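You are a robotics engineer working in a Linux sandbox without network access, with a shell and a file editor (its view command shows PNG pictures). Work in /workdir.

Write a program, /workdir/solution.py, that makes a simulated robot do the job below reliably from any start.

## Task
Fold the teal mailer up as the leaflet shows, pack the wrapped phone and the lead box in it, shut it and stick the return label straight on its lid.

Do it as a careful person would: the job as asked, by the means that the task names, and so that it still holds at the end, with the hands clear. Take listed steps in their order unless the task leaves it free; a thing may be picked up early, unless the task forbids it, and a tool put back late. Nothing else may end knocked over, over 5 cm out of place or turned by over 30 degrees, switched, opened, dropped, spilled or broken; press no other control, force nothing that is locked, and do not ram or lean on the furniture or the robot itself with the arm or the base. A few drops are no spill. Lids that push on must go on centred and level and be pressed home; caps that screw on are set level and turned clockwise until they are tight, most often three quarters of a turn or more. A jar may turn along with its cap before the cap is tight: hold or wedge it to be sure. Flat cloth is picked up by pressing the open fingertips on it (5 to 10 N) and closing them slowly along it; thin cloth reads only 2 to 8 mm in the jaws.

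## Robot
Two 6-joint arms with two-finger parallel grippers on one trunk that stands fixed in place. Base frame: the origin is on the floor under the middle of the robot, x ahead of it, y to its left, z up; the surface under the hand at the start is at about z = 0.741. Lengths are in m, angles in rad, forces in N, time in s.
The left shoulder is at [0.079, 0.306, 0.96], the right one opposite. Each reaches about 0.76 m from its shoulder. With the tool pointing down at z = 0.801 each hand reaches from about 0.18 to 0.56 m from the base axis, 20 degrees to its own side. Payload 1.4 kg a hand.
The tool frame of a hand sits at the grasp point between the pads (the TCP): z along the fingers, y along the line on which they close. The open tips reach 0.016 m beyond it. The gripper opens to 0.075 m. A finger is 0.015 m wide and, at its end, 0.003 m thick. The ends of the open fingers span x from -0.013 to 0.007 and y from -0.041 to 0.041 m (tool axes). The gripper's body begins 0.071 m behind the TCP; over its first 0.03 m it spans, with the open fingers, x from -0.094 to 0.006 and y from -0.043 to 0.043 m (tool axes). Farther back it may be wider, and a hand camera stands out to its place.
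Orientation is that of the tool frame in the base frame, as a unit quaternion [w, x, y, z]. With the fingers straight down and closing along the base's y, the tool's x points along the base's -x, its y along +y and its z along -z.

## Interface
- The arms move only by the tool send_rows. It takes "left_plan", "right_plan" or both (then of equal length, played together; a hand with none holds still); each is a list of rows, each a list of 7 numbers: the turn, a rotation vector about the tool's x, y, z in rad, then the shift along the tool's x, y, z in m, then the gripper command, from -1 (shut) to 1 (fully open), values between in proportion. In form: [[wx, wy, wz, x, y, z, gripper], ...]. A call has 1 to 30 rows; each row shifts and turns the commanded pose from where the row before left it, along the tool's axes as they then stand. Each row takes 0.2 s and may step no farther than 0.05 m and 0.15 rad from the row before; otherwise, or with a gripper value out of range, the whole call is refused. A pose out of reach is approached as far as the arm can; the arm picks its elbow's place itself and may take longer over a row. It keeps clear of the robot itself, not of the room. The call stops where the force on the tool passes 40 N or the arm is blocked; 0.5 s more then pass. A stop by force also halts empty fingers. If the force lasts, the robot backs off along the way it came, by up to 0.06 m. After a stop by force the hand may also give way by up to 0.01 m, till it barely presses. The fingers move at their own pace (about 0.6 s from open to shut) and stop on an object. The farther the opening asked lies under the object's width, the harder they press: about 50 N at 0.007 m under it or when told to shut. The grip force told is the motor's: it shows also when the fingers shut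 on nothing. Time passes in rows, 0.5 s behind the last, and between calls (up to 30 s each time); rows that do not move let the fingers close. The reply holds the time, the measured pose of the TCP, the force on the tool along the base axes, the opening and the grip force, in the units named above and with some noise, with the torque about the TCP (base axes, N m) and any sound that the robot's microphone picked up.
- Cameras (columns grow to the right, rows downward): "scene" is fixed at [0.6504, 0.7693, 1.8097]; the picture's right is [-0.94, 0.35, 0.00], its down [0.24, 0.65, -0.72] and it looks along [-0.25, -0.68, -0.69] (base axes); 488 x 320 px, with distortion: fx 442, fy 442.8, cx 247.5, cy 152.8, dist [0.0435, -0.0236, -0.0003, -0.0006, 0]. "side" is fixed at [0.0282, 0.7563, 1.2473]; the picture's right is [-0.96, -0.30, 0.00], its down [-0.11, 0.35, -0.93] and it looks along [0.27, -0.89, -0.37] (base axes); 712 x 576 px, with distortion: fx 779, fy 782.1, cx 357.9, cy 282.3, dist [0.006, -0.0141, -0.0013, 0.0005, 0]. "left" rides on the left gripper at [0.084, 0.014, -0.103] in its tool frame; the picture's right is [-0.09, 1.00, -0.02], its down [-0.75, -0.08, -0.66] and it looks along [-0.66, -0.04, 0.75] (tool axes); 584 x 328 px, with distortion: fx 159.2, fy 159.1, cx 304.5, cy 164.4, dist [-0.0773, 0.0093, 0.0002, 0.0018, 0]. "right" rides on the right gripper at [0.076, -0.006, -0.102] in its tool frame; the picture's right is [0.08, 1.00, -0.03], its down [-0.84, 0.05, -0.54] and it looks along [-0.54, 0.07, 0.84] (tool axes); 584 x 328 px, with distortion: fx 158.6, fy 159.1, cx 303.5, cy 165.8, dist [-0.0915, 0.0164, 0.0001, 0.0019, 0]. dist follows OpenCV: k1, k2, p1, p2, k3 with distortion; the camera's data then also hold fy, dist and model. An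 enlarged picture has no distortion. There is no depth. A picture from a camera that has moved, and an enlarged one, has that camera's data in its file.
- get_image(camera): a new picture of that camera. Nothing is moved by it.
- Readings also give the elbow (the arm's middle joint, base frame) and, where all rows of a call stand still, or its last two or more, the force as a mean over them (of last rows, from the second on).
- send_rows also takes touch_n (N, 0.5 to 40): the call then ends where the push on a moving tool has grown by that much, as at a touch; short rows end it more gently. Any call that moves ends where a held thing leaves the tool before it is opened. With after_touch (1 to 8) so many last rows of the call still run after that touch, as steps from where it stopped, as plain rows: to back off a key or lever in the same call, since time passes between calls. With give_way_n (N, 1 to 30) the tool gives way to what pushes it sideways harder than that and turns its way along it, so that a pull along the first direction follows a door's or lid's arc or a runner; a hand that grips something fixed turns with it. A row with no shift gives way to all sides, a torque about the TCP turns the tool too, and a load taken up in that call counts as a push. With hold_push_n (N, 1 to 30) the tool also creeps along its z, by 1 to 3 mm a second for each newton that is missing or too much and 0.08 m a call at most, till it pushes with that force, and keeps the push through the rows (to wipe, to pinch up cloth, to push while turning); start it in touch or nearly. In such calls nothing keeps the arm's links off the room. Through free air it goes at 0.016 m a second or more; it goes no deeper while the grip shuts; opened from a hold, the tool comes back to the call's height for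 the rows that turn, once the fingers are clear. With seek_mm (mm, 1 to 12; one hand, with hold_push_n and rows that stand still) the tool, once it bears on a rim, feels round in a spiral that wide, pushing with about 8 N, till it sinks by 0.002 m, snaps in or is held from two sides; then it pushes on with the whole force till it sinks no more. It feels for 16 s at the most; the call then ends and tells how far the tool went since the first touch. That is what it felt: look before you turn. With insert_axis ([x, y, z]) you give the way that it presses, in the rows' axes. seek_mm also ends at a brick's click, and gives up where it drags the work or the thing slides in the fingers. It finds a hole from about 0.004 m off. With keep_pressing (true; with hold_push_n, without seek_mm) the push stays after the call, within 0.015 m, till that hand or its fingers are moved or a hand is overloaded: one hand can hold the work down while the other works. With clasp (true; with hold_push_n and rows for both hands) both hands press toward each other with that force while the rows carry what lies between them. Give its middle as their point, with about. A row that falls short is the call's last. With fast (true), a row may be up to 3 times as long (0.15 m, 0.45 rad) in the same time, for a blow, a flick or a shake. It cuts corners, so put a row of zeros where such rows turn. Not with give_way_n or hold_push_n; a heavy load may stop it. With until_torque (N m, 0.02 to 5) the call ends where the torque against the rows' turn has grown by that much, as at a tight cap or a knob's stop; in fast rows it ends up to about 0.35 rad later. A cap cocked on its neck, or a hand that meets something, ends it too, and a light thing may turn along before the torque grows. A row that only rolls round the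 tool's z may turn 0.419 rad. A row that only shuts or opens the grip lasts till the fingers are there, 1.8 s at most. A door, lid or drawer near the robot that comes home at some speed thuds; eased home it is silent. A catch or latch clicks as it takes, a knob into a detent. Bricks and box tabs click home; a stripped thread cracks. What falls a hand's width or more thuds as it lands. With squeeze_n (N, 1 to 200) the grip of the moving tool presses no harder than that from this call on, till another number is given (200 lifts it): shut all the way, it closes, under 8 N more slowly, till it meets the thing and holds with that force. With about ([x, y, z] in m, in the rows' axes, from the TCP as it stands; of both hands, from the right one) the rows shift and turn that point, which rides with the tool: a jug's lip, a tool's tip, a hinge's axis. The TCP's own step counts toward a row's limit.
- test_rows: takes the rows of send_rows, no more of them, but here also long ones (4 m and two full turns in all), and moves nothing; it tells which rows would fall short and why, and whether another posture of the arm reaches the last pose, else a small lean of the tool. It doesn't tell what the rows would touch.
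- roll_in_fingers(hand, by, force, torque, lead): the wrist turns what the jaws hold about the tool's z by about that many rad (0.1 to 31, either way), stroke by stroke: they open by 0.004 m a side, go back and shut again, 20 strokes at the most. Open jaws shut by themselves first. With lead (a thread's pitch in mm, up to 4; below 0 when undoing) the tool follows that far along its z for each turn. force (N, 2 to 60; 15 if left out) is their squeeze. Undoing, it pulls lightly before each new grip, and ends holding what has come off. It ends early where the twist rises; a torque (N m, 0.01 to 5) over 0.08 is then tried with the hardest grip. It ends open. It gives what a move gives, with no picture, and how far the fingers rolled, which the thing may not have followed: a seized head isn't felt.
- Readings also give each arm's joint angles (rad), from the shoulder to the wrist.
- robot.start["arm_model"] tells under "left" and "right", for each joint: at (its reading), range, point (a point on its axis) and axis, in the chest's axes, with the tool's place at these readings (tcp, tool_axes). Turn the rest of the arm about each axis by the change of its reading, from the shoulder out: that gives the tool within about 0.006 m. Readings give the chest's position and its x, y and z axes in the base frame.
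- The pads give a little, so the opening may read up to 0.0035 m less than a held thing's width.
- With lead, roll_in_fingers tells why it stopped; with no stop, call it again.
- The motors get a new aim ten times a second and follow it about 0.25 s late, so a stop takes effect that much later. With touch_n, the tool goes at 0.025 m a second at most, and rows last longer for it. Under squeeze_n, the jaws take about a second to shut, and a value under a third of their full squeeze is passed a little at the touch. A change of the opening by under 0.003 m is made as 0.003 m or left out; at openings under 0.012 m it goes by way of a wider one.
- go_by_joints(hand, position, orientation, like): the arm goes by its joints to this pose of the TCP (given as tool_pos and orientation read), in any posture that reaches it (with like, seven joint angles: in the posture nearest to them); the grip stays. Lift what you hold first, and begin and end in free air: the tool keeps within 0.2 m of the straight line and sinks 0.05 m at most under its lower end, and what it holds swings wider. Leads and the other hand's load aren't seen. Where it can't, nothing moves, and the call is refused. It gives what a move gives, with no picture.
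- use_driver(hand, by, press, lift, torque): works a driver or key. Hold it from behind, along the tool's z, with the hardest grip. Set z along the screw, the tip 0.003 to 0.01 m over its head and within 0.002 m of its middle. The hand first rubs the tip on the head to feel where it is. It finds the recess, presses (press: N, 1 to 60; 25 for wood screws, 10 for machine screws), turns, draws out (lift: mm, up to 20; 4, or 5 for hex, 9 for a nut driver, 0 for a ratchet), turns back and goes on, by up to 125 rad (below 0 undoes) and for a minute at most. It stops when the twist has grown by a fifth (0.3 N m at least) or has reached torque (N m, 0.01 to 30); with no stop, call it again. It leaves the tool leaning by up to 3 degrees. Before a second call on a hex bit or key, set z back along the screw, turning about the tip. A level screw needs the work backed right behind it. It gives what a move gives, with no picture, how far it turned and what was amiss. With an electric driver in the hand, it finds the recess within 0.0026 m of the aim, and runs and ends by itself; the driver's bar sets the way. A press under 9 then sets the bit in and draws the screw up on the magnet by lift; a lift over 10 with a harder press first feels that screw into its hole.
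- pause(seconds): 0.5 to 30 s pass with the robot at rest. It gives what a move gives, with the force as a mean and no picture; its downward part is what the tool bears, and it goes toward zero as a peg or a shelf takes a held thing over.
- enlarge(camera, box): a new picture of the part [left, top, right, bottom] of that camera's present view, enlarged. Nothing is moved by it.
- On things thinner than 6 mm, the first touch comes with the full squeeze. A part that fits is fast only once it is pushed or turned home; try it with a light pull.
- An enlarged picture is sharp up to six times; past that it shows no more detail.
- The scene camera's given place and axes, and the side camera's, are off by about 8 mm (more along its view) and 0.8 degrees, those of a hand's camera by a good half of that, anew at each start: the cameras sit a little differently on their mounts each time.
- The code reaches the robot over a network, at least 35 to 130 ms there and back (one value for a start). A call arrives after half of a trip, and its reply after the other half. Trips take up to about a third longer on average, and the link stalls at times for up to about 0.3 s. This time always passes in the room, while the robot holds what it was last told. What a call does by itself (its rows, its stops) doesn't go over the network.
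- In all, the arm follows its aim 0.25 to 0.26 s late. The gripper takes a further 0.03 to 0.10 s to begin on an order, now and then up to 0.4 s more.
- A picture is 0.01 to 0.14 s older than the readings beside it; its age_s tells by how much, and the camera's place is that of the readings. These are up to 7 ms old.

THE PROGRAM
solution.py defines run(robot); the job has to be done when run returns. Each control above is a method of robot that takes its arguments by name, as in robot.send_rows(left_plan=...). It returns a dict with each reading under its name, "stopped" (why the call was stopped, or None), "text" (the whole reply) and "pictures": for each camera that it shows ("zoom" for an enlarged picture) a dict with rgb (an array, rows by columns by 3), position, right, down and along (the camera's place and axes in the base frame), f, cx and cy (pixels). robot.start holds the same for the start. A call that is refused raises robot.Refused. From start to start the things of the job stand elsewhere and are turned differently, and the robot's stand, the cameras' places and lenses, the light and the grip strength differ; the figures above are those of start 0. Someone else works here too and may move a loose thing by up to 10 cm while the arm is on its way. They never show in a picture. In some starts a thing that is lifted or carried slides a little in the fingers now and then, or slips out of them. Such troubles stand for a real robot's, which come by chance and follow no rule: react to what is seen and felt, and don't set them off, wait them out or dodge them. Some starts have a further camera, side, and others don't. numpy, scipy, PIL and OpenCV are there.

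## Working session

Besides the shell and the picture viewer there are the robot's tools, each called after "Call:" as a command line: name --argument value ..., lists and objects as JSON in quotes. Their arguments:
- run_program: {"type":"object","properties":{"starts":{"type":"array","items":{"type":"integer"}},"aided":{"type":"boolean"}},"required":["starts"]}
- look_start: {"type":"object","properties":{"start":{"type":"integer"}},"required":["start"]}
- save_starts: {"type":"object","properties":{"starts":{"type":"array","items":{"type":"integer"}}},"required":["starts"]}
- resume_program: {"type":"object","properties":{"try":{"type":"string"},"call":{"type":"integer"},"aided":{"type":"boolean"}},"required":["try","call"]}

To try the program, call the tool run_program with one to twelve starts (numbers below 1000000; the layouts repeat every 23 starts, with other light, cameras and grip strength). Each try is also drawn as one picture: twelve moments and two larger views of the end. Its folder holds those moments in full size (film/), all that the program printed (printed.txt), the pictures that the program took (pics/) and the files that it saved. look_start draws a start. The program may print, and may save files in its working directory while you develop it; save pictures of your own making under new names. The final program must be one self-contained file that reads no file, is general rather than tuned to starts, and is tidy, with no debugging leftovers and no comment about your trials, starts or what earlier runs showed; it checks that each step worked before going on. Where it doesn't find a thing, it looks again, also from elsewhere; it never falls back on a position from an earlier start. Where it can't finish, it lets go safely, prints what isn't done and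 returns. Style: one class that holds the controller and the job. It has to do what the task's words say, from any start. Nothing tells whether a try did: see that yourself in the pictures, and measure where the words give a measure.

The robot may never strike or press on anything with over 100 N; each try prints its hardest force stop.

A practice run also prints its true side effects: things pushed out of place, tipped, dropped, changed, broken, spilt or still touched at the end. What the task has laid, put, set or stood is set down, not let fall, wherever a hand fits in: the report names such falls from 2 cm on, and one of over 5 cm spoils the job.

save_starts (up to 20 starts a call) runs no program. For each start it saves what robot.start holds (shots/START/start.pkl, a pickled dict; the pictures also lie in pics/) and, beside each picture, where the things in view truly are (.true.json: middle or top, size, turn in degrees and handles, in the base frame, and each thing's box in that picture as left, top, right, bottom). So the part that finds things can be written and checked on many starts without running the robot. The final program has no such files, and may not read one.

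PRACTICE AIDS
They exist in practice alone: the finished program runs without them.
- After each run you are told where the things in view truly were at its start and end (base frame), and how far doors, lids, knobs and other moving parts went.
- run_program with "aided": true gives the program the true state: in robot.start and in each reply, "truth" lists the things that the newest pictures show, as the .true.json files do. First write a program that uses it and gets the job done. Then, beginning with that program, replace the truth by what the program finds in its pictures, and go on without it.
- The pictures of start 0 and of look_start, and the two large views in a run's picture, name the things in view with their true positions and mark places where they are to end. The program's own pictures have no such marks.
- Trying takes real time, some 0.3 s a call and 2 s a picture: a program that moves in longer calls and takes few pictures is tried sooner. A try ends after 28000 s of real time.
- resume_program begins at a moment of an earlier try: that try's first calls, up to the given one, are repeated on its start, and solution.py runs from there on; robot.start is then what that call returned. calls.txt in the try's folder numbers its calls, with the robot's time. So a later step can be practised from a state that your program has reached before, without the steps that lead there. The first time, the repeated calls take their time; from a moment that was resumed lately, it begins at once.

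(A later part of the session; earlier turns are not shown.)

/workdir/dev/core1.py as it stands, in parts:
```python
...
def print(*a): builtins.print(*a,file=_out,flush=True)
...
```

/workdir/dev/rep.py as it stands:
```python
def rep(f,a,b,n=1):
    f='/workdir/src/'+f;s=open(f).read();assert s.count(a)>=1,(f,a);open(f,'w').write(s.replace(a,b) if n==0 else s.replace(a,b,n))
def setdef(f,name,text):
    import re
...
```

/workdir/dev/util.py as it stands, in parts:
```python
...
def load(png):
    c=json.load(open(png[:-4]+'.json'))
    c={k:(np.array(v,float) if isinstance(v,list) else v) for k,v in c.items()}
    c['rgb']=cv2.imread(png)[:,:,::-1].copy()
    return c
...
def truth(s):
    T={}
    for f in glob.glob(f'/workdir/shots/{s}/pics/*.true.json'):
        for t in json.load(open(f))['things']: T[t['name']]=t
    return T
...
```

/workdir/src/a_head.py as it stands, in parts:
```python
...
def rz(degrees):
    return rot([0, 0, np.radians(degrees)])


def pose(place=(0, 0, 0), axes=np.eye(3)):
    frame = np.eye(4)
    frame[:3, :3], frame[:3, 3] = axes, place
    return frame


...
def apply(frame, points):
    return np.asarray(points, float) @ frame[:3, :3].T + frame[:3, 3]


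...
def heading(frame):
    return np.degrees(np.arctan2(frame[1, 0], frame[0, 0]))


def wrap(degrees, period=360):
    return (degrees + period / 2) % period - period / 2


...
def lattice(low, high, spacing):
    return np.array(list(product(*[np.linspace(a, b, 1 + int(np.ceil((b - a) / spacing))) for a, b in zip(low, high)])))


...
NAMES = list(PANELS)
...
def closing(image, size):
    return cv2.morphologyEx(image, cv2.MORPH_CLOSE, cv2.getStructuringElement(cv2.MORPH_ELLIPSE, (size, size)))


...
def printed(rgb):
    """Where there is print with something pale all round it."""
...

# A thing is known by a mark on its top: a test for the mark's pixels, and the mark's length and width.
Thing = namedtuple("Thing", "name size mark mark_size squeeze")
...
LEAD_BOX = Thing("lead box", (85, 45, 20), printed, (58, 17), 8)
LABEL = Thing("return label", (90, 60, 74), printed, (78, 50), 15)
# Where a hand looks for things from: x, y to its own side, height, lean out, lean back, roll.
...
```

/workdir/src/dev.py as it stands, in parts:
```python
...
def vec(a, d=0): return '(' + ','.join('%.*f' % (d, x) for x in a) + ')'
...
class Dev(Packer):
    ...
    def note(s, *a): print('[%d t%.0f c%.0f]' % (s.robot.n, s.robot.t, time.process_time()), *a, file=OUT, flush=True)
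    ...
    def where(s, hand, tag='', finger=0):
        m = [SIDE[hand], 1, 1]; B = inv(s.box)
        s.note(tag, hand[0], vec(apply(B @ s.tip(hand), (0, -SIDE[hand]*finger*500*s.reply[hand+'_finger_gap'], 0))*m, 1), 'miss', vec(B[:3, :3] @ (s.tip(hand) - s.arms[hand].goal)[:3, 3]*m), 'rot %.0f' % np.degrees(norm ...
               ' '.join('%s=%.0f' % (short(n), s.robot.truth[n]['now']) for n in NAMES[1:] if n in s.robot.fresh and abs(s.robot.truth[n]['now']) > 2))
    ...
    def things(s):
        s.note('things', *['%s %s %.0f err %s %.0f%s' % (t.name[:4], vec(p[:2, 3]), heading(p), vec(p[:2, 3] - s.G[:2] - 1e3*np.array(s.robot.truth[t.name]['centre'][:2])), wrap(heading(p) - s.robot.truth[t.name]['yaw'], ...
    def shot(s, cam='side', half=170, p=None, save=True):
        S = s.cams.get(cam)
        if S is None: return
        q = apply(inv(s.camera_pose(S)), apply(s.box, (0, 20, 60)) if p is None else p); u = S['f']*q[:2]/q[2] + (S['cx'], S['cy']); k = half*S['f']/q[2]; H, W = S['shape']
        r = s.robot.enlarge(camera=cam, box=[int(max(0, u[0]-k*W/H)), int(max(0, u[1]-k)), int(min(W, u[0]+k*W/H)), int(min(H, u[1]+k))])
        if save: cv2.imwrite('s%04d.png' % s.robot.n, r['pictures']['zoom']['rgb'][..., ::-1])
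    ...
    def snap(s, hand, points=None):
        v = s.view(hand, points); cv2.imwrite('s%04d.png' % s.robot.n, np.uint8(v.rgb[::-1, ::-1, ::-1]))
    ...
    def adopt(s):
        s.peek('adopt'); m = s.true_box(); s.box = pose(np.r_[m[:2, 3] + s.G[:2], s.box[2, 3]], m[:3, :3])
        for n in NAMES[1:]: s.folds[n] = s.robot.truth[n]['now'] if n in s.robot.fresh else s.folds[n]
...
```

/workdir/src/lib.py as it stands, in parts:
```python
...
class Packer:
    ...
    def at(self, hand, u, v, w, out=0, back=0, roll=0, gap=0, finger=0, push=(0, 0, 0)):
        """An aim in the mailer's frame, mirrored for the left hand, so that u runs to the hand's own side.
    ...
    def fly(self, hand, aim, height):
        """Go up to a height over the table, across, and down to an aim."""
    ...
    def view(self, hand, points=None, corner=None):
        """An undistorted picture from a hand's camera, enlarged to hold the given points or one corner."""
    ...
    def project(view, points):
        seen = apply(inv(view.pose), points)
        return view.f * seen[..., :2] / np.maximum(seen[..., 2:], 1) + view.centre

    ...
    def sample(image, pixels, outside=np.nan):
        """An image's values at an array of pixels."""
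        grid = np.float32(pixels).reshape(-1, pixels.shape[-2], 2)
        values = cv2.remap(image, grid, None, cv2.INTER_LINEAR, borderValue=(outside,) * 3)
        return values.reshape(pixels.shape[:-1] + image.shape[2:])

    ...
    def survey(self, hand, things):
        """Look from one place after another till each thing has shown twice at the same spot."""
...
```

```bash
cd /workdir/src; cat x_exp.py dev.py build.py off.py rep.py; cat ../dev/L ../dev/T
```

```text
    def c1(self):
        self.report()
        self.x0=self.box[0,3]
        self.work=pose((np.clip(350,self.x0-55,max(self.x0+10,285)),20,self.box[2,3]),rz(-90))
        self.clear_away()

    def d1(self):
        self.drag(self.work)

    def d2(self):
        self.work[0,3]=428
        self.work[1,3]=70
        self.drag(self.work)

    def el(self): self.fold_ears('left')
    def er(self): self.fold_ears('right');self.leave_front_wall('left');self.ready('left');self.look()
    def sl(self): self.fold_side('left')
    def sr(self):
        parts=['left '+p for p in ("outer wall", "wall top", "inner wall", "front ear", "back ear")];self.locked.update(parts);self.folds.update(dict.fromkeys(parts,90))
        self.leave_front_wall('right');self.ready('right');self.look()
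        self.take_front_wall('left');self.look(hands=['right'])
        self.fold_side('right')
        self.leave_front_wall('left');self.ready('left');self.look()

    def pack(self):
        self.park('right')
        level = CARD
        for thing in (PHONE, LEAD_BOX):
            level += thing.size[2]
            self.note(self.carry(thing, self.box @ pose((0, 7, level + thing.size[1] / 2 * sin(6)), rx(6)), 80, self.box @ pose((0, -28, 0), rx(6)) @ inv(self.box)))
            self.things();self.peek('packed', thing.name);self.snap('left', self.outline(['base']))
        self.ready(*HANDS);self.look()

    def wl(self): self.fold_wing('left')
    def wr(self): self.fold_wing('right')

    def t1(self):
        self.adopt()
        self.survey('right',[LABEL]);self.things()
        top=self.places[LABEL];top=pose(top[:3,3],rz(wrap(heading(top),180)-90))
        keep=self.box;self.box=top
        for a in ((0,-110,40,0,60,0,40),(90,-40,10,60,20,0,40),(0,-70,10,0,80,90,40)):
            try: self.fly('right',self.at('right',*a),60)
            except Unfinished: continue
            self.where('right');self.snap('right',apply(top,lattice((-50,-60,-20),(50,60,0),200)))
        self.shot('scene',90,top[:3,3]);self.shot('side',90,top[:3,3])
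        self.box=keep
        self.note(self.robot.truth['return label'],self.robot.truth.get('label feeder'),[k for k in self.robot.truth if k not in NAMES])


# ================================================================ development harness
import pickle, base64, zlib, time, sys, traceback
np.set_printoptions(suppress=True, linewidth=220, precision=1)
OUT = open('out.txt', 'w')
def vec(a, d=0): return '(' + ','.join('%.*f' % (d, x) for x in a) + ')'
def short(n): return ''.join(w[0] for w in n.split()) if 'wing' not in n else n[0]+'W'
STRICT = True
class Spy:
    def __init__(s, robot): s.r = robot; s.n = 0; s.truth = {}; s.fresh = set(); s.take(robot.start); s.t = robot.start['time_s']
    def take(s, r, moved=True):
        if moved: s.fresh = set()
        for t in r.get('truth', []):
            n = t['name'].replace('teal mailer ', ''); s.truth[n] = t; s.fresh.add(n)
    def __getattr__(s, k):
        f = getattr(s.r, k)
        if k in ('start', 'Refused'): return f
        def g(**kw):
            r = f(**kw); s.n += 1; s.take(r, k not in ('enlarge', 'get_image', 'test_rows')); s.t = r.get('time_s', s.t)
            if k in ('send_rows', 'go_by_joints', 'pause'):
                extra = [l for l in r['text'].split('\n') if not l.startswith(('left_', 'right_', 'chest', 'time_s')) and ('joints allow' not in l or 'reach' in l or 'lean' in l) and not l.startswith('stops so far')]
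                extra += [l[-90:] for l in r['text'].split('\n') if l not in extra and re.search('click|thud|sound|heard|crack', l)]
                if extra: print('  !! call', s.n, 't%.0f' % s.t, [a for a in kw if 'plan' in a], 'STOP' if r['stopped'] else '', ' '.join(extra).replace('out of reach, approached as far as the arm can','short').replace('; the commanded pose is now the measured one','')[:330], file=OUT, flush=True)
                if r['stopped'] and STRICT and 'left the tool' not in r['text']: raise RuntimeError('force stop')
            return r
        return g
class Dev(Packer):
    saved = []
    def note(s, *a): print('[%d t%.0f c%.0f]' % (s.robot.n, s.robot.t, time.process_time()), *a, file=OUT, flush=True)
    def true_box(s):
        m = s.robot.truth['teal mailer']; return pose(1e3*np.array(m['centre']), rz(m['yaw']))
    def report(s, tag=''):
        R = s.robot
        f = ' '.join('%s=%.0f%s' % (short(n), s.folds[n], '(%.0f)' % R.truth[n]['now'] if n in R.fresh else '') for n in NAMES[1:] if n not in s.locked and (abs(s.folds[n]) > 2 or n in R.fresh and abs(R.truth[n]['now']) > 2))
        e = ''
        if 'teal mailer' in R.fresh:
            if not hasattr(s, 'G'): s.G = s.box[:3, 3] - s.true_box()[:3, 3]; s.note('gauge', s.G)
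            e = 'err %s %.1f tilt %s' % ((s.box[:2, 3] - s.G[:2] - s.true_box()[:2, 3]).round(), heading(s.box) - heading(s.true_box()), R.truth['teal mailer']['tilt'])
        s.note(tag, s.box[:2, 3].round(), '%.1f' % heading(s.box), e, f)
    def interpret(s, views, ranges):
        before = dict(box=s.box, folds=dict(s.folds), ranges=ranges, n=s.robot.n, views=[(v.pose, v.f, v.centre, cv2.imencode('.png', v.rgb.round().astype(np.uint8))[1]) for v in views], truth={n: s.robot.truth[n] for n in s.robot.fresh})
        r = Packer.interpret(s, views, ranges)
        pickle.dump(dict(before, after=(s.box, s.folds)), open('look%04d.pkl' % s.robot.n, 'wb'))
        s.report('look %d %.2f' % (r.count, r.share))
        if r.share < .3 or any(abs(s.folds[n] - s.ang(n)) > 30 for n in NAMES[1:]): s.note('?? MISREAD')
        return r
    def view(s, hand, points=None, corner=None):
        v = Packer.view(s, hand, points, corner)
        if KEEP: pickle.dump(dict(view=(v.pose, v.f, v.centre, cv2.imencode('.png', v.rgb.round().astype(np.uint8))[1]), box=s.box, folds=s.folds, truth=s.robot.truth), open('view%04d.pkl' % s.robot.n, 'wb'))
        return v
    def move_both(s, paths, speed=100):
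        r = Packer.move_both(s, paths, speed)
        for h in paths:
            a = s.arms[h]
            print(SIDE[h], norm(a.push), *a.joints.round(4), *s.read_joints(h), *a.sense.round(2), *s.error_terms(h, a.joints, a.sense)[1].round(2), file=open('lag.txt', 'a'))
        return r
    def where(s, hand, tag='', finger=0):
        m = [SIDE[hand], 1, 1]; B = inv(s.box)
        s.note(tag, hand[0], vec(apply(B @ s.tip(hand), (0, -SIDE[hand]*finger*500*s.reply[hand+'_finger_gap'], 0))*m, 1), 'miss', vec(B[:3, :3] @ (s.tip(hand) - s.arms[hand].goal)[:3, 3]*m), 'rot %.0f' % np.degrees(norm(untwist(inv(s.tip(hand)) @ s.arms[hand].goal)[3:])), 'F', vec(B[:3, :3] @ s.reply[hand+'_ft_force']*m), 'gap %.1f' % (1e3*s.reply[hand+'_finger_gap']),
               ' '.join('%s=%.0f' % (short(n), s.robot.truth[n]['now']) for n in NAMES[1:] if n in s.robot.fresh and abs(s.robot.truth[n]['now']) > 2))
    def pad(s, hand, finger=1): return apply(inv(s.box) @ s.tip(hand), (0, -SIDE[hand]*finger*500*s.reply[hand+'_finger_gap'], 0))*[SIDE[hand], 1, 1]
    def ang(s, n): return s.robot.truth[n]['now'] if n in s.robot.fresh else np.nan
    def things(s):
        s.note('things', *['%s %s %.0f err %s %.0f%s' % (t.name[:4], vec(p[:2, 3]), heading(p), vec(p[:2, 3] - s.G[:2] - 1e3*np.array(s.robot.truth[t.name]['centre'][:2])), wrap(heading(p) - s.robot.truth[t.name]['yaw'], 90), '' if t.name in s.robot.fresh else '?') for t, p in s.places.items() if t.name in s.robot.truth])
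    def shot(s, cam='side', half=170, p=None, save=True):
        S = s.cams.get(cam)
        if S is None: return
        q = apply(inv(s.camera_pose(S)), apply(s.box, (0, 20, 60)) if p is None else p); u = S['f']*q[:2]/q[2] + (S['cx'], S['cy']); k = half*S['f']/q[2]; H, W = S['shape']
        r = s.robot.enlarge(camera=cam, box=[int(max(0, u[0]-k*W/H)), int(max(0, u[1]-k)), int(min(W, u[0]+k*W/H)), int(min(H, u[1]+k))])
        if save: cv2.imwrite('s%04d.png' % s.robot.n, r['pictures']['zoom']['rgb'][..., ::-1])
    def peek(s, tag='', *names):
        s.shot(); s.shot('scene', save=False); R = s.robot
        for h in HANDS:
            if not {'front wall','back wall'} <= R.fresh: R.get_image(camera=h)
        B = inv(s.box); m = R.truth['teal mailer']
        loc = lambda n: vec(apply(B, 1e3*np.array(R.truth[n]['centre']) + s.G)) if n in R.fresh else '?'
        s.note(tag, loc('teal mailer'), 'yaw %.0f tilt %s' % (m['yaw'] - heading(s.box), m['tilt']), *[short(n) + loc(n) for n in names], *['%s=%.0f' % (short(n), R.truth[n]['now']) for n in NAMES[1:] if n in R.fresh and abs(R.truth[n]['now']) > 2 and (n not in s.locked or abs(R.truth[n]['now'] - 90) > 4)])
    def snap(s, hand, points=None):
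        v = s.view(hand, points); cv2.imwrite('s%04d.png' % s.robot.n, np.uint8(v.rgb[::-1, ::-1, ::-1]))
    def see(s, hand, tag='', finger=0):
        s.peek(); s.robot.fresh = set(); s.where(hand, tag, finger)
    def adopt(s):
        s.peek('adopt'); m = s.true_box(); s.box = pose(np.r_[m[:2, 3] + s.G[:2], s.box[2, 3]], m[:3, :3])
        for n in NAMES[1:]: s.folds[n] = s.robot.truth[n]['now'] if n in s.robot.fresh else s.folds[n]
    def checkpoint(s, name):
        d = {k: v for k, v in s.__dict__.items() if k not in ('robot', 'reply')}; d['places'] = {t.name: p for t, p in s.places.items()}
        pickle.dump(dict(d=d, n=s.robot.n, key=s.reply['left_joint angles']+s.reply['right_joint angles']), open('ck_%s.pkl' % name, 'wb')); s.note('== checkpoint', name, 'call', s.robot.n)
def run(robot):
    spy = Spy(robot); stages = STAGES
    if RESUME:
        key = np.array(robot.start['left_joint angles']+robot.start['right_joint angles'])
        ck = min(pickle.loads(zlib.decompress(base64.b64decode(RESUME))), key=lambda c: abs(key-c['key']).max())
        job = Dev.__new__(Dev); job.__dict__.update(ck['d']); job.robot = spy; job.reply = robot.start; spy.n = ck['n']
        for a in job.arms.values(): a.sent = getattr(a, 'sent', a.joints + a.sense*DEAD_BAND)
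        job.locked = getattr(job, 'locked', set())
        job.places = {t: ck['d']['places'][t.name] for t in (PHONE, LEAD_BOX, LABEL) if t.name in ck['d'].get('places', {})}
    else:
        job = Dev(spy); job.cams = {k: dict({a: b for a, b in v.items() if a != 'rgb'}, shape=v['rgb'].shape[:2]) for k, v in robot.start['pictures'].items()}
    try:
        for name in stages:
            getattr(job, name)(); job.wait(0.5); job.checkpoint(name)
    except Exception:
        job.note('FAILED', repr(sys.exc_info()[1]), [(f.name, f.lineno) for f in traceback.extract_tb(sys.exc_info()[2])][1:])

        job.wait(0.5)
        for n in NAMES[1:]: job.folds[n] = spy.truth[n]['now'] if n in spy.truth else job.folds[n]
        job.checkpoint('fail')
#!/usr/bin/env python3
# build.py stage1,stage2 [resume: runprefix(es) checkpointname] ; env KEEP=1 saves all views
import sys,glob,os,pickle,zlib,base64
os.chdir('/workdir/src')
src=''.join(open(f).read() for f in sorted(glob.glob('[a-z]_*.py')))
res=''
if len(sys.argv)>2:
    cks=[]
    for p in sys.argv[2].split(','):
        for f in sorted(glob.glob(f'/workdir/runs/{p}*/ck_{sys.argv[3]}.pkl')):
            cks.append(pickle.load(open(f,'rb')));print(f.split('/')[3],'call',cks[-1]['n'])
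    res=base64.b64encode(zlib.compress(pickle.dumps(cks))).decode()
open('/workdir/solution.py','w').write(src+open('dev.py').read()+f"STAGES={sys.argv[1].split(',')!r}\nKEEP={os.environ.get('KEEP','')!r}\nRESUME={res!r}\n")
open('/workdir/src/lib.py','w').write(src)
compile(open('/workdir/solution.py').read(),'solution.py','exec')
import pickle,glob,sys,numpy as np,cv2
sys.path.insert(0,'/workdir/src')
from lib import *
from rep import *
np.set_printoptions(suppress=True, linewidth=220, precision=1)
def job(run,name):
    f=sorted(glob.glob(f'/workdir/runs/{run}*/ck_{name}.pkl'))[0]
    j=Packer.__new__(Packer);j.__dict__.update(pickle.load(open(f,'rb'))['d']);j.note=print;return j
def mkview(t):
    rgb=cv2.imdecode(t[3],1).astype(np.float32);return View(t[0],t[1],t[2],rgb,*Packer.find_teal(rgb))
G=np.array(list(product(np.arange(-208,210,6.),np.arange(-112,280,6.),[0])));G=np.vstack([G[panel_at(G)<255],EDGES.place-0.6*EDGES.outward]);GP=panel_at(G);G,GP=G[GP<255],GP[GP<255]
def skin(j,folds=None):
    f=(j.box@panel_frames(folds or j.folds))[GP];return np.einsum('nij,nj->ni',f[:,:3,:3],G)+f[:,:3,3]
def sbox(p,lo,hi):
    b=abs(p-np.add(lo,hi)/2)-np.subtract(hi,lo)/2;return norm(np.maximum(b,0),axis=1)+np.minimum(b.max(1),0)
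def sdf(T,gap,pts):
    p=apply(inv(T),pts);d=-p[:,2];Z=[0,14,28,47,61,70,86]
    e=np.interp(d,Z,[-6,-18,-30,-47,-70,-98,-98]);t=np.minimum(np.interp(d,Z,[2.3,4.5,6.7,14,20,24,24]),max(43-gap/2,12));y=abs(p[:,1])-gap/2
    b=np.c_[np.maximum(p[:,0]-6,(e-p[:,0])*.72),np.maximum(-y if gap>1 else -9,(y-t)*.97),np.maximum(-d,d-86)]
    cyl=np.c_[norm(p[:,:2]-(-44,0),axis=1)-32,abs(d-160)-55]
    S=lambda b:norm(np.maximum(b,0),axis=1)+np.minimum(b.max(1),0)
    return dict(fin=S(b),body=np.minimum(sbox(p,(-98,-43,-108),(6,43,-86)),S(cyl)),cam=np.minimum(sbox(p,(70,-25,-150),(103,25,-112)),sbox(p,(-20,-6,-140),(75,6,-125))))
def short(n): return ''.join(w[0] for w in n.split()) if 'wing' not in n else n[0]+'W'
def cmd(j,h,a,s=1):
    q=j.solve(h,a.pose);return j.chain(h,q+s*np.array(a.push)@j.jacobian(h,q)[:3]/STIFFNESS)
def apart(j,h,a,b,modes=((0,0),(1,1))):
    R=[]
    for s,t in modes:
        A,B=cmd(j,h,a,s),cmd(j,OTHER[h],b,t)
        seg=lambda P:np.vstack([np.linspace(a,b,12) for a,b in zip(P[2:],P[3:])])
        R.append((min(d.min() for d in sdf(B[0],b.gap,j.bulk(Aim(A[0],a.gap))).values()),norm(seg(A[1])[:,None]-seg(B[1]),axis=2).min()))
    return np.min(R,axis=0)
def rate(j,hand,aim,folds=None,lim=8):
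    """short text of what is tight at an aim"""
    out=[];gap=aim.gap or 0
    s=j.shortfall(hand,aim.pose,aim.push)
    if s>.6: out.append('REACH%.0f'%s)
    B=j.bulk(Aim(aim.pose,gap));h=B[2*len(FINGER):,2].min()-j.box[2,3]
    if h<32: out.append('table%.0f'%h)
    for k,d in sdf(aim.pose,gap,skin(j,folds)).items():
        for i,n in enumerate(NAMES):
            m=d[GP==i].min()
            if m<(lim if k!='fin' else lim/2): out.append('%s/%s%.0f'%(k[0],short(n),m))
    o=j.arms[OTHER[hand]];m,k=apart(j,hand,Aim(aim.pose,gap,aim.push),Aim(o.goal,o.gap,o.push))
    if m<25: out.append('OTHER%.0f'%m)
    if k<100: out.append('ARMS%.0f'%k)
    return ' '.join(out)
class Dry(Packer):
    def read_joints(s,h): return s.arms[h].joints
    def send(s,p): return True
    def wait(s,t): pass
    def squeeze(s,h,f,gap=0):
        s.arms[h].gap=gap;return 1.8
    def shot(s,*a,**k): pass
    def where(s,*a,**k): pass
    snap=report=things=peek=see=checkpoint=where
    def ang(s,n): return 0
    def opening(s,h): return s.arms[h].gap
    def look(s,*names,**k):
        for n in names: s.folds[n]=88
    def settle(s,*a): pass
    def against(s,hand,name,angle,*a,**k):
        r=Packer.against(s,hand,name,angle,*a,**k);i0=NAMES.index(name);p=apply(inv(s.box@panel_frames({**s.folds,name:angle})[i0]),s.bulk(r)[:2*len(FINGER)]);p=p[panel_at(p)==i0];s.touch[r.pose.tobytes()]=abs(p[p[:,2].argmax(),:2]).round();s.memo[r.pose.tobytes()]={name:angle};return r
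    def track(s,hand,aim,count):
        m=s.memo.get(aim.pose.tobytes(),{})
        r=rate(s,hand,Aim(aim.pose,s.arms[hand].gap if aim.gap is None else aim.gap),{**s.folds,**m},s.lim)
        if r and r!=s.last: print(' ',hand[0],(apply(inv(s.box),aim.pose[:3,3])*(SIDE[hand],1,1)).round().astype(int),*[round(x) for x in m.values()],r,s.touch.get(aim.pose.tobytes(),''))
        s.last=r
        try: return Packer.track(s,hand,aim,count)
        except Unfinished: s.arms[hand].goal=aim.pose;s.arms[hand].joints=s.solve(hand,aim.pose);print('  UNREACHABLE');return []
def dry(run,name,X=400,Y=0,yaw=-90,**folds):
    j=job(run,name);j.__class__=Dry;j.memo={};j.touch={};j.lim=8;j.note=lambda *a:0;j.last='';j.box=pose((X,Y,j.box[2,3]),rz(yaw))
    for n in NAMES: j.folds[n]=folds.get(short(n),0)
    for h,a in j.arms.items(): a.goal=j.rest_pose(h);a.joints=j.solve(h,a.goal);a.push=np.zeros(3);a.astray=False
    return j
def overlay(j,views,w=520,crop=True):
    r=[]
    for v in views:
        im=np.clip(v.rgb*1.25,0,255).astype(np.uint8)[...,::-1].copy();im[v.vote==0]=im[v.vote==0]//2+(60,0,60);k=3;im=cv2.resize(im,None,fx=k,fy=k)
        px=j.visible_edges(v,j.box,j.folds)[1]
        for p in px: cv2.circle(im,tuple(np.int32(p*k+1).tolist()),2,(0,0,255),-1)
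        if crop and len(px):
            c=(px.min(0)+px.max(0))/2*k;h=(np.ptp(px,axis=0)/(1,.7)).max()*k*.58
            im=cv2.getRectSubPix(im,(int(2*h),int(1.4*h)),tuple(c))
        r.append(cv2.resize(im[::-1,::-1],(w,int(.7*w)),interpolation=cv2.INTER_AREA))
    return np.hstack(r)
def relook(code):
    a,b,c=code.split('/');d=pickle.load(open(f'/workdir/runs/{a}_start{b}/look{int(c):04d}.pkl','rb'))
    j=Packer.__new__(Packer);j.box=d['box'];j.folds=dict(d['folds']);V=[mkview(v) for v in d['views']];j.found=j.interpret(V,list(d['ranges']));return j,V,d
def rep(f,a,b,n=1):
    f='/workdir/src/'+f;s=open(f).read();assert s.count(a)>=1,(f,a);open(f,'w').write(s.replace(a,b) if n==0 else s.replace(a,b,n))
def setdef(f,name,text):
    import re
    f='/workdir/src/'+f;s=open(f).read();m=re.search(r'^    def %s\(.*?(?=^    def |^    @|^    # ---|\Z)'%name,s,re.S|re.M)
    text=text.strip('\n')+'\n'
    open(f,'w').write(s[:m.start()]+text+('\n' if m.end()<len(s) else '')+s[m.end():] if m else s.rstrip('\n')+'\n\n'+text)
#!/usr/bin/env python3
# L [nlines] [cols] [width] [run prefix]: out.txt of the last run(s) and a montage of its s*.png
import sys,glob,os,cv2,numpy as np
a=sys.argv[1:]+[None]*4;n=int(a[0] or 60);cols=int(a[1] or 4);w=int(a[2] or 330)
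pre=a[3] or os.path.basename(sorted(glob.glob('/workdir/runs/*'))[-1]).split('_')[0]+'_'
fs=[]
for d in sorted(glob.glob(f'/workdir/runs/{pre}*')):
    print('#',os.path.basename(d))
    if os.path.exists(d+'/out.txt') and n: print(''.join(l[:250].rstrip()+'\n' for l in open(d+'/out.txt').readlines()[-n:]),end='')
    fs+=sorted(glob.glob(d+'/s[0-9]*.png'))
if fs:
    h=int(w*.72);M=np.zeros(((len(fs)+cols-1)//cols*h,min(cols,len(fs))*w,3),np.uint8)
    for k,f in enumerate(fs):
        i=cv2.imread(f);s=min(w/i.shape[1],h/i.shape[0]);i=cv2.resize(i,(int(i.shape[1]*s),int(i.shape[0]*s)),interpolation=cv2.INTER_AREA)
        for c,t in (((0,0,0),3),((0,255,255),1)): cv2.putText(i,f.split('start')[1].split('/')[0]+':'+f[-8:-4].lstrip('0'),(3,14),0,.45,c,t)
        M[k//cols*h:k//cols*h+i.shape[0],k%cols*w:k%cols*w+i.shape[1]]=i
    cv2.imwrite('/workdir/view/a.png',M[:1500])
#!/bin/bash
# run python from stdin with off.py loaded
cd /workdir/src; (echo "from off import *"; cat) > /workdir/src/tmp0.py; python3 tmp0.py
```

```bash
cd /workdir; rm -f view/a.png; dev/L 30 3 440 084; ls runs/084*; cat runs/084*/printed.txt | tail -5; ls start0/pics shots/14 shots/14/pics; python3 -c "
import json
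for t in json.load(open('/workdir/shots/14/pics/000_scene.true.json')) if True else []:
    print(t) if isinstance(t,dict) and ('label' in t['name'] or 'goal' in str(t)) else None
" 2>&1 | head
```

```text
# 084_start14
[576 t907 c1] adopt (5,6,0) yaw -4 tilt 0 fw=89 bw=91 l=92 tf=88 lW=90 rW=92
[646 t961 c4] FAILED Unfinished('the return label could not be found') [('t1', 1402), ('survey', 860)]
[647 t963 c4] == checkpoint fail call 647
calls.txt
ck_fail.pkl
film
film.png
lag.txt
out.txt
pics
printed.txt
s0573.png
solution.py
shots/14:
pics
start.pkl

shots/14/pics:
000_left.json
000_left.png
000_left.true.json
000_right.json
000_right.png
000_right.true.json
000_scene.json
000_scene.png
000_scene.true.json
000_side.json
000_side.png
000_side.true.json

start0/pics:
000_left.json
000_left.png
000_right.json
000_right.png
000_scene.json
000_scene.png
000_side.json
000_side.png
```

View /workdir/start0/pics/000_side.png

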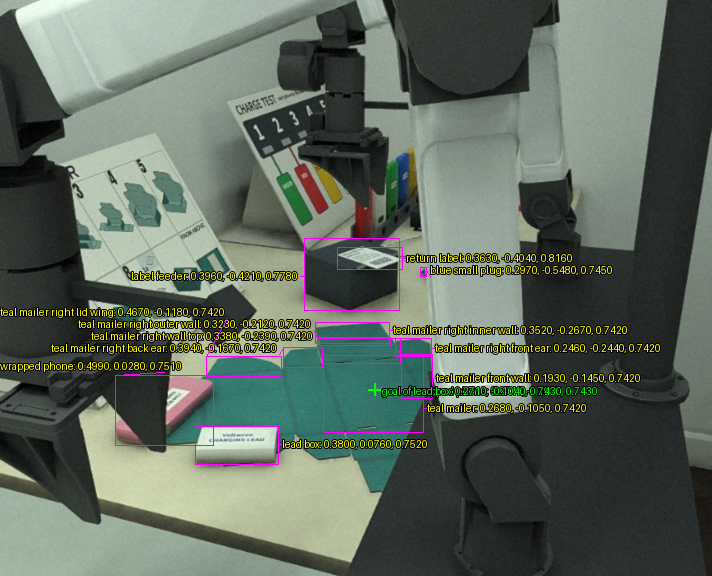

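```bash
cd /workdir; ls -la view | head -40; ls runs | head -20; ls runs/001*/pics runs/002*/pics | head -60; cat shots/14/pics/000_scene.true.json | python3 -c "
import json,sys
d=json.load(sys.stdin)
d=d if isinstance(d,list) else d.get('things',d)
for t in d:
    if 'label' in str(t) or 'goal' in str(t): print(t)"
```

```text
total 12168
drwxr-xr-x 2 agent agent    4096 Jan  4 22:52 .
drwxr-xr-x 9 agent agent    4096 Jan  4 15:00 ..
-rw-r--r-- 1 agent agent  158797 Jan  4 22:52 a.png
-rw-r--r-- 1 agent agent 1435403 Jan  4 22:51 b.png
-rw-r--r-- 1 agent agent 1840550 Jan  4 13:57 blank_raw.png
-rw-r--r-- 1 agent agent 2867114 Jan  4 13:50 scenes0.png
-rw-r--r-- 1 agent agent 2646784 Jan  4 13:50 scenes1.png
-rw-r--r-- 1 agent agent 3489961 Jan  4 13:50 sides.png
003_start14
004_start14
005_start4
006_start13
006_start14
007_start14
008_start14
009_start14
010_start14
011_start14
012_start14
013_start14
014_start14
015_start14
016_start14
017_start14
018_start14
019_start14
020_start14
021_start14
{'name': 'return label', 'centre': [0.521, -0.296, 0.811], 'size': [0.06, 0.09, 0.0], 'yaw': -110.0, 'tilt': 0, 'foot_top_z': [0.81, 0.812], 'box': [288, 244, 348, 284]}ls: cannot access 'runs/001*/pics': No such file or directory
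ls: cannot access 'runs/002*/pics': No such file or directory
```

```bash
cd /workdir; ls; ls dev dev/* | head -40; find . -iname "*leaf*" | head; python3 -c "
import json
d=json.load(open('shots/14/pics/000_side.true.json'))
d=d if isinstance(d,list) else d.get('things',d)
for t in d:
    if 'teal mailer ' not in t['name']: print(t)"
```

```text
dev
pics
runs
shots
solution.py
src
start0
view
dev/L
dev/T
dev/c1.py
dev/c2.py
dev/cal_006_start13.pkl
dev/cal_006_start14.pkl
dev/core0.py
dev/core1.py
dev/e1.py
dev/e2.py
dev/e3.py
dev/e4.py
dev/e5.py
dev/e6.py
dev/e7.py
dev/e8.py
dev/f1.py
dev/geo.py
dev/guard.pkl
dev/last.sh
dev/lay.py
dev/layouts.pkl
dev/mont.py
dev/old_side.py
dev/r1.py
dev/r2.py
dev/r3.py
dev/rep.py
dev/summ.py
dev/util.py
dev/vis0.py

dev:
L
T
c1.py
c2.py
cal_006_start13.pkl
cal_006_start14.pkl
core0.py
{'name': 'teal mailer', 'centre': [0.36, -0.04, 0.737], 'size': [0.181, 0.112, 0.002], 'yaw': -100.0, 'tilt': 0, 'foot_top_z': [0.736, 0.738], 'box': [360, 324, 472, 381]}
{'name': 'wrapped phone', 'centre': [0.601, 0.161, 0.744], 'size': [0.138, 0.058, 0.017], 'yaw': -140.0, 'tilt': 0, 'foot_top_z': [0.736, 0.753], 'box': [176, 355, 273, 393]}
{'name': 'lead box', 'centre': [0.392, 0.243, 0.745], 'size': [0.078, 0.041, 0.019], 'yaw': -154.0, 'tilt': 0, 'foot_top_z': [0.736, 0.755], 'box': [300, 412, 359, 442]}
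{'name': 'return label', 'centre': [0.521, -0.296, 0.811], 'size': [0.06, 0.09, 0.0], 'yaw': -110.0, 'tilt': 0, 'foot_top_z': [0.81, 0.812], 'box': [353, 243, 390, 260]}
```

View /workdir/runs/084_start14/film.png

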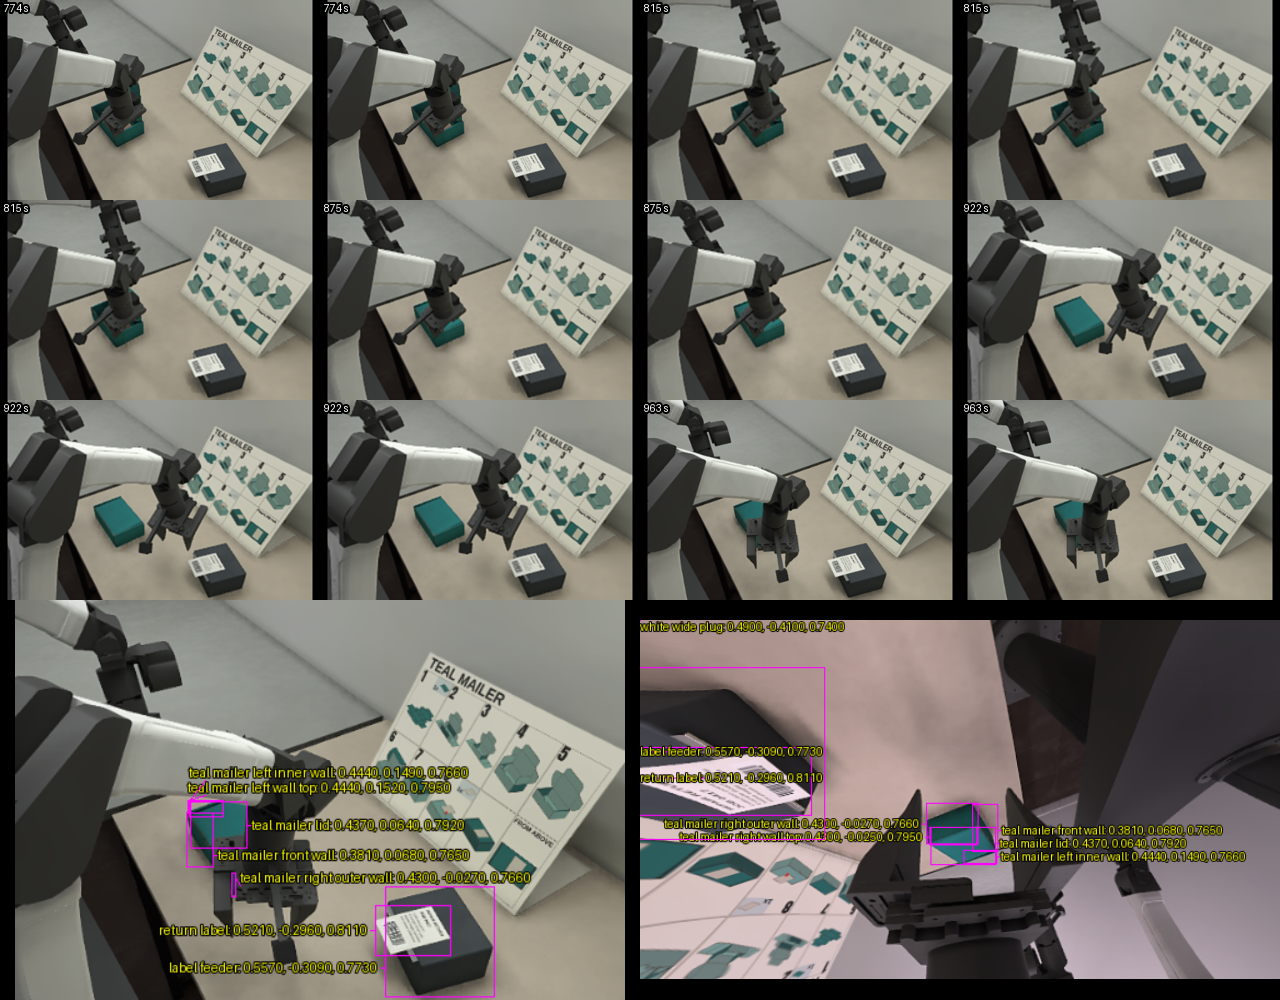

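```bash
cd /workdir/src; python3 - <<'E'
import pickle,numpy as np
L=pickle.load(open('/workdir/dev/layouts.pkl','rb'))
print(type(L))
it=L.items() if isinstance(L,dict) else enumerate(L)
for k,t in it:
    l=t.get('return label');m=t.get('teal mailer');f=t.get('label feeder')
    if l and m: print(k,l['centre'],l['yaw'],l['size'],'h %.0f'%(1e3*(l['centre'][2]-m['centre'][2])),f and f['size'],'| m',m['centre'][:2],m['yaw'],m['size'])
E
```

```text
<class 'dict'>
0 [0.363, -0.404, 0.816] -117.0 [0.06, 0.09, 0.0] h 74 [0.12, 0.118, 0.075] | m [0.268, -0.105] -62.0 [0.181, 0.112, 0.002]
1 [0.577, -0.269, 0.808] -122.0 [0.06, 0.09, 0.0] h 74 None | m [0.42, -0.058] -49.0 [0.181, 0.112, 0.002]
2 [0.472, -0.371, 0.805] -109.0 [0.06, 0.09, 0.0] h 74 [0.12, 0.118, 0.075] | m [0.339, -0.069] -99.0 [0.181, 0.112, 0.002]
3 [0.403, -0.345, 0.814] -67.0 [0.06, 0.09, 0.0] h 74 None | m [0.32, -0.077] -74.0 [0.181, 0.112, 0.002]
4 [0.609, -0.317, 0.809] -79.0 [0.06, 0.09, 0.0] h 74 None | m [0.435, -0.017] -128.0 [0.181, 0.112, 0.002]
5 [0.56, -0.257, 0.821] -119.0 [0.06, 0.09, 0.0] h 74 [0.12, 0.118, 0.075] | m [0.491, 0.044] -100.0 [0.181, 0.112, 0.002]
6 [0.497, -0.329, 0.815] -93.0 [0.06, 0.09, 0.0] h 74 None | m [0.282, -0.002] -67.0 [0.181, 0.112, 0.002]
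7 [0.515, -0.289, 0.823] -116.0 [0.06, 0.09, 0.0] h 74 None | m [0.333, 0.009] -100.0 [0.181, 0.112, 0.002]
8 [0.566, -0.201, 0.816] -99.0 [0.06, 0.09, 0.0] h 74 None | m [0.427, 0.056] -88.0 [0.181, 0.112, 0.002]
9 [0.339, -0.304, 0.819] -105.0 [0.06, 0.09, 0.0] h 74 None | m [0.28, -0.035] -114.0 [0.181, 0.112, 0.002]
10 [0.481, -0.386, 0.824] -92.0 [0.06, 0.09, 0.0] h 74 None | m [0.239, -0.046] -109.0 [0.181, 0.112, 0.002]
11 [0.525, -0.25, 0.812] -115.0 [0.06, 0.09, 0.0] h 73 None | m [0.351, 0.054] -125.0 [0.181, 0.112, 0.002]
12 [0.534, -0.435, 0.821] -103.0 [0.06, 0.09, 0.0] h 74 None | m [0.407, -0.17] -101.0 [0.181, 0.112, 0.002]
13 [0.586, -0.318, 0.814] -114.0 [0.06, 0.09, 0.0] h 74 None | m [0.369, -0.085] -91.0 [0.181, 0.112, 0.002]
14 [0.521, -0.296, 0.811] -110.0 [0.06, 0.09, 0.0] h 74 None | m [0.36, -0.04] -100.0 [0.181, 0.112, 0.002]
15 [0.378, -0.382, 0.806] -110.0 [0.06, 0.09, 0.0] h 74 [0.12, 0.118, 0.075] | m [0.271, -0.124] -86.0 [0.181, 0.112, 0.002]
16 [0.457, -0.393, 0.82] -75.0 [0.06, 0.09, 0.0] h 74 [0.12, 0.118, 0.075] | m [0.328, -0.124] -95.0 [0.181, 0.112, 0.002]
17 [0.547, -0.322, 0.809] -118.0 [0.06, 0.09, 0.0] h 74 None | m [0.326, -0.106] -107.0 [0.181, 0.112, 0.002]
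18 [0.488, -0.373, 0.808] -86.0 [0.06, 0.09, 0.0] h 74 [0.12, 0.118, 0.075] | m [0.338, -0.105] -84.0 [0.181, 0.112, 0.002]
19 [0.564, -0.318, 0.823] -109.0 [0.06, 0.09, 0.0] h 74 None | m [0.451, -0.035] -102.0 [0.181, 0.112, 0.002]
20 [0.376, -0.322, 0.815] -71.0 [0.06, 0.09, 0.0] h 74 None | m [0.253, -0.022] -91.0 [0.181, 0.112, 0.002]
21 [0.58, -0.275, 0.805] -62.0 [0.06, 0.09, 0.0] h 74 None | m [0.448, -0.014] -89.0 [0.181, 0.112, 0.002]
22 [0.489, -0.388, 0.807] -98.0 [0.06, 0.09, 0.0] h 74 None | m [0.314, -0.139] -79.0 [0.181, 0.112, 0.002]
```

```bash
cd /workdir/src; python3 - <<'E'
from rep import *
rep('a_head.py','''# A thing is known by a mark''','''def lettered(rgb):
    """Where there are blocks of print close together."""
    return closing(printed(rgb), 15)


# A thing is known by a mark''')
rep('a_head.py','(90, 60, 74), printed, (78, 50), 15)','(90, 60, 75), lettered, (79, 49), 15)')
open('f_label.py','w').write('''
    # ------------------------------------------------------------ the label

    def fit_label(self, views, top, reach=12):
        """The pose near a guess at which the label's outline is palest inside, and the share of it that is."""
        rim = lattice((-30, -45, 0), (30, 45, 0), 3)
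        outward = np.trunc(rim / (30, 45, 1))
        rim, outward = (part[abs(outward).sum(1) == 1] for part in (rim, outward))
        for reach in (reach, reach / 4, reach / 16):
            steps = np.linspace(-reach, reach, 11)
            tops = np.array([top @ pose((u, v, 0), rz(turn)) for u, v, turn in product(steps, repeat=3)])
            lines = np.array([rim + side * max(0.8, reach / 5) * outward for side in (-1, 1)])
            points = np.einsum("tij,snj->stni", tops[:, :3, :3], lines) + tops[:, None, :3, 3]
            shades = [self.sample(view.rgb[..., 0], self.project(view, points)) for view in views]
            contrast = np.nan_to_num([(inside - outside) / (inside + 10) for inside, outside in shades])
            best = contrast.clip(-0.1, 0.5).mean((0, 2)).argmax()
            top = tops[best]
        return top, (contrast[:, best].max(0) > 0.15).mean()
''')
setdef('x_exp.py','t1','''
    def lerr(self,top,tag=''):
        t=self.robot.truth['return label'];T=pose(1e3*np.array(t['centre'])+self.G,rz(t['yaw']));self.note(tag,'label err',vec((inv(T)@top)[:3,3],1),'%.1f'%wrap(heading(top)-t['yaw']),'' if 'return label' in self.robot.fresh else '?')

    def t1(self):
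        self.adopt();self.locked.update(NAMES)
        self.survey('right',[LABEL]);self.things()
        top=self.places[LABEL];top=pose(top[:3,3],rz(wrap(heading(top),180)-90));self.lerr(top)
        keep=self.box;self.box=top
        for a in ((0,-50,90,0,10,0,75),(0,-110,40,0,60,0,40),(90,-40,10,60,20,0,40),(0,-70,25,0,60,90,40)):
            try: self.fly('right',self.at('right',*a),60)
            except Unfinished: continue
            pts=apply(top,lattice((-50,-60,-20),(50,60,0),200))
            self.where('right');self.snap('right',pts)
            f,sh=self.fit_label([self.view('right',pts)],top);self.lerr(f,'%.2f'%sh)
        self.shot('scene',90,top[:3,3]);self.shot('side',90,top[:3,3])
        self.box=keep;self.label=f
        self.fly('right',self.at('right',190,70,170,0,55,0,75),170)
        self.snap('right')
        self.note(self.robot.truth['return label'],self.robot.truth.get('label feeder'),[k for k in self.robot.truth if k not in NAMES])
''')
E
./build.py t1 083 shut_lid
```

```text
083_start14 call 572
```

Call:
resume_program --try "083_start14" --call 572 --aided true

```text
start 14: the program ran to its end; ended at 947 s after 40 calls; force stops 0; side effects: none; picture: runs/085_start14/film.png
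truly, at the start (base frame, m): teal mailer middle [0.36, -0.04, 0.737], turned -100.0 degrees; wrapped phone middle [0.601, 0.161, 0.744], turned -140.0 degrees; teal mailer inside top [0.364, -0.041, 0.738], turned -100.0 degrees; lead box middle [0.392, 0.243, 0.745], turned -154.0 degrees; return label middle [0.521, -0.296, 0.811], turned -110.0 degrees; teal mailer left front ear middle [0.297, 0.085, 0.737], turned to -0.0 degrees (shut 90.0, open 0.0); teal mailer right outer wall middle [0.339, -0.159, 0.737], turned to -0.0 degrees (shut 90.0, open 0.0); teal mailer right front ear middle [0.258, -0.137, 0.737], turned to -0.0 degrees (shut 90.0, open 0.0); teal mailer left wall top middle [0.386, 0.109, 0.737], turned to 0.0 degrees (shut 90.0, open 0.0); teal mailer right wall top middle [0.334, -0.189, 0.737], turned to 0.0 degrees (shut 90.0, open 0.0); teal mailer left outer wall middle [0.381, 0.078, 0.737], turned to -0.0 degrees (shut 90.0, open 0.0); teal mailer left inner wall middle [0.391, 0.139, 0.737], turned to 0.0 degrees (shut 90.0, open 0.0); teal mailer front wall middle [0.277, -0.026, 0.737], turned to 0.0 degrees (shut 90.0, open 0.0); teal mailer right inner wall middle [0.329, -0.22, 0.737], turned to 0.0 degrees (shut 90.0, open 0.0); teal mailer right back ear middle [0.423, -0.166, 0.737], turned to 0.0 degrees (shut 90.0, open 0.0); teal mailer back wall middle [0.444, -0.055, 0.737], turned to -0.0 degrees (shut 90.0, open 0.0)
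truly, at the end (base frame, m): return label middle [0.521, -0.296, 0.811], turned -110.0 degrees; teal mailer left wall top middle [0.444, 0.152, 0.795], turned to 87.6 degrees (shut 90.0, open 0.0); teal mailer right wall top middle [0.43, -0.025, 0.795], turned to 88.6 degrees (shut 90.0, open 0.0); teal mailer left outer wall middle [0.444, 0.155, 0.766], turned to 89.5 degrees (shut 90.0, open 0.0); teal mailer left lid wing middle [0.443, 0.146, 0.771], turned to 89.8 degrees (shut 90.0, open 0.0); teal mailer left inner wall middle [0.444, 0.149, 0.766], turned to 91.7 degrees (shut 90.0, open 0.0); teal mailer right outer wall middle [0.43, -0.027, 0.766], turned to 89.6 degrees (shut 90.0, open 0.0); teal mailer right lid wing middle [0.43, -0.018, 0.771], turned to 91.8 degrees (shut 90.0, open 0.0); teal mailer right inner wall middle [0.43, -0.022, 0.766], turned to 91.5 degrees (shut 90.0, open 0.0); teal mailer front wall middle [0.381, 0.068, 0.765], turned to 89.3 degrees (shut 90.0, open 0.0); teal mailer lid middle [0.437, 0.064, 0.792], turned to 91.5 degrees (shut 90.0, open 0.0); teal mailer back wall middle [0.492, 0.059, 0.766], turned to 90.7 degrees (shut 90.0, open 0.0); label feeder middle [0.557, -0.309, 0.773], turned -110.0 degrees; white small plug middle [0.523, -0.402, 0.74], turned 175.0 degrees; white wide plug middle [0.49, -0.41, 0.74], turned 144.0 degrees; mailer leaflet middle [0.829, -0.139, 0.868], turned -95.0 degrees
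truly, parts that move: teal mailer left front ear turns from 90 (shut) to 0 (open) degrees: -0 at the start, -0 to 89.5 on the way, 89.5 at the end; teal mailer right outer wall turns from 90 (shut) to 0 (open) degrees: -0 at the start, -0 to 89.6 on the way, 89.6 at the end; teal mailer right front ear turns from 90 (shut) to 0 (open) degrees: -0 at the start, -0 to -0 on the way, -0 at the end; teal mailer left wall top turns from 90 (shut) to 0 (open) degrees: 0 at the start, 0 to 87.6 on the way, 87.6 at the end; teal mailer right wall top turns from 90 (shut) to 0 (open) degrees: 0 at the start, 0 to 88.6 on the way, 88.6 at the end; teal mailer left outer wall turns from 90 (shut) to 0 (open) degrees: -0 at the start, -0 to 89.5 on the way, 89.5 at the end; teal mailer left inner wall turns from 90 (shut) to 0 (open) degrees: 0 at the start, 0 to 91.7 on the way, 91.7 at the end; teal mailer front wall turns from 90 (shut) to 0 (open) degrees: 0 at the start, 0 to 89.3 on the way, 89.3 at the end
```

```bash
cd /workdir; rm -f view/a.png; dev/L 30 3 440
```

```text
# 085_start14
[574 t907 c1] adopt (5,6,0) yaw -4 tilt 0 fw=89 bw=91 l=92 tf=88 lW=90 rW=92
[592 t921 c1] things retu (527,-298) 160 err (2,1) 0
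[592 t921 c1]  label err (-1.8,1.6,0.2) 0.0
[593 t924 c1]  r (1.1,-50.1,90.8) miss (1,-0,1) rot 1 F (1,-3,-1) gap 74.6 fw=89 bw=91 l=92 lW=90 low=90 lwt=88 liw=92 row=90 rwt=89
[595 t924 c2] 0.99 label err (-0.0,-0.2,0.2) -0.6
[596 t928 c2]  r (-0.6,-111.3,42.9) miss (-1,-1,3) rot 1 F (0,0,3) gap 39.8 fw=89 l=92 lW=90 low=90 lwt=88 liw=92 row=90 rwt=89 riw=92
[598 t928 c2] 0.58 label err (-0.9,-7.2,0.2) -1.5
[600 t933 c2]  r (92.8,-41.3,10.5) miss (3,-1,0) rot 1 F (1,-1,1) gap 39.8 fw=89 l=92 lW=90 low=90 lwt=88 liw=92
[602 t933 c2] 0.41 label err (-5.9,0.1,0.2) 3.3
[604 t940 c2]  r (2.7,-73.7,20.3) miss (3,-4,-5) rot 1 F (0,0,3) gap 39.8 fw=89 l=92 lW=90 low=90 lwt=88 liw=92 row=90 rwt=89 riw=92
[606 t940 c2] 0.80 label err (-2.3,-0.5,0.2) 0.0
[611 t946 c2] {'name': 'return label', 'centre': [0.521, -0.296, 0.811], 'size': [0.06, 0.09, 0.0], 'yaw': -110.0, 'tilt': 0, 'foot_top_z': [0.81, 0.812]} {'name': 'label feeder', 'centre': [0.557, -0.309, 0.773], 'size': [0.12, 0.118, 0.075], 'yaw':
[612 t947 c2] == checkpoint t1 call 612
```

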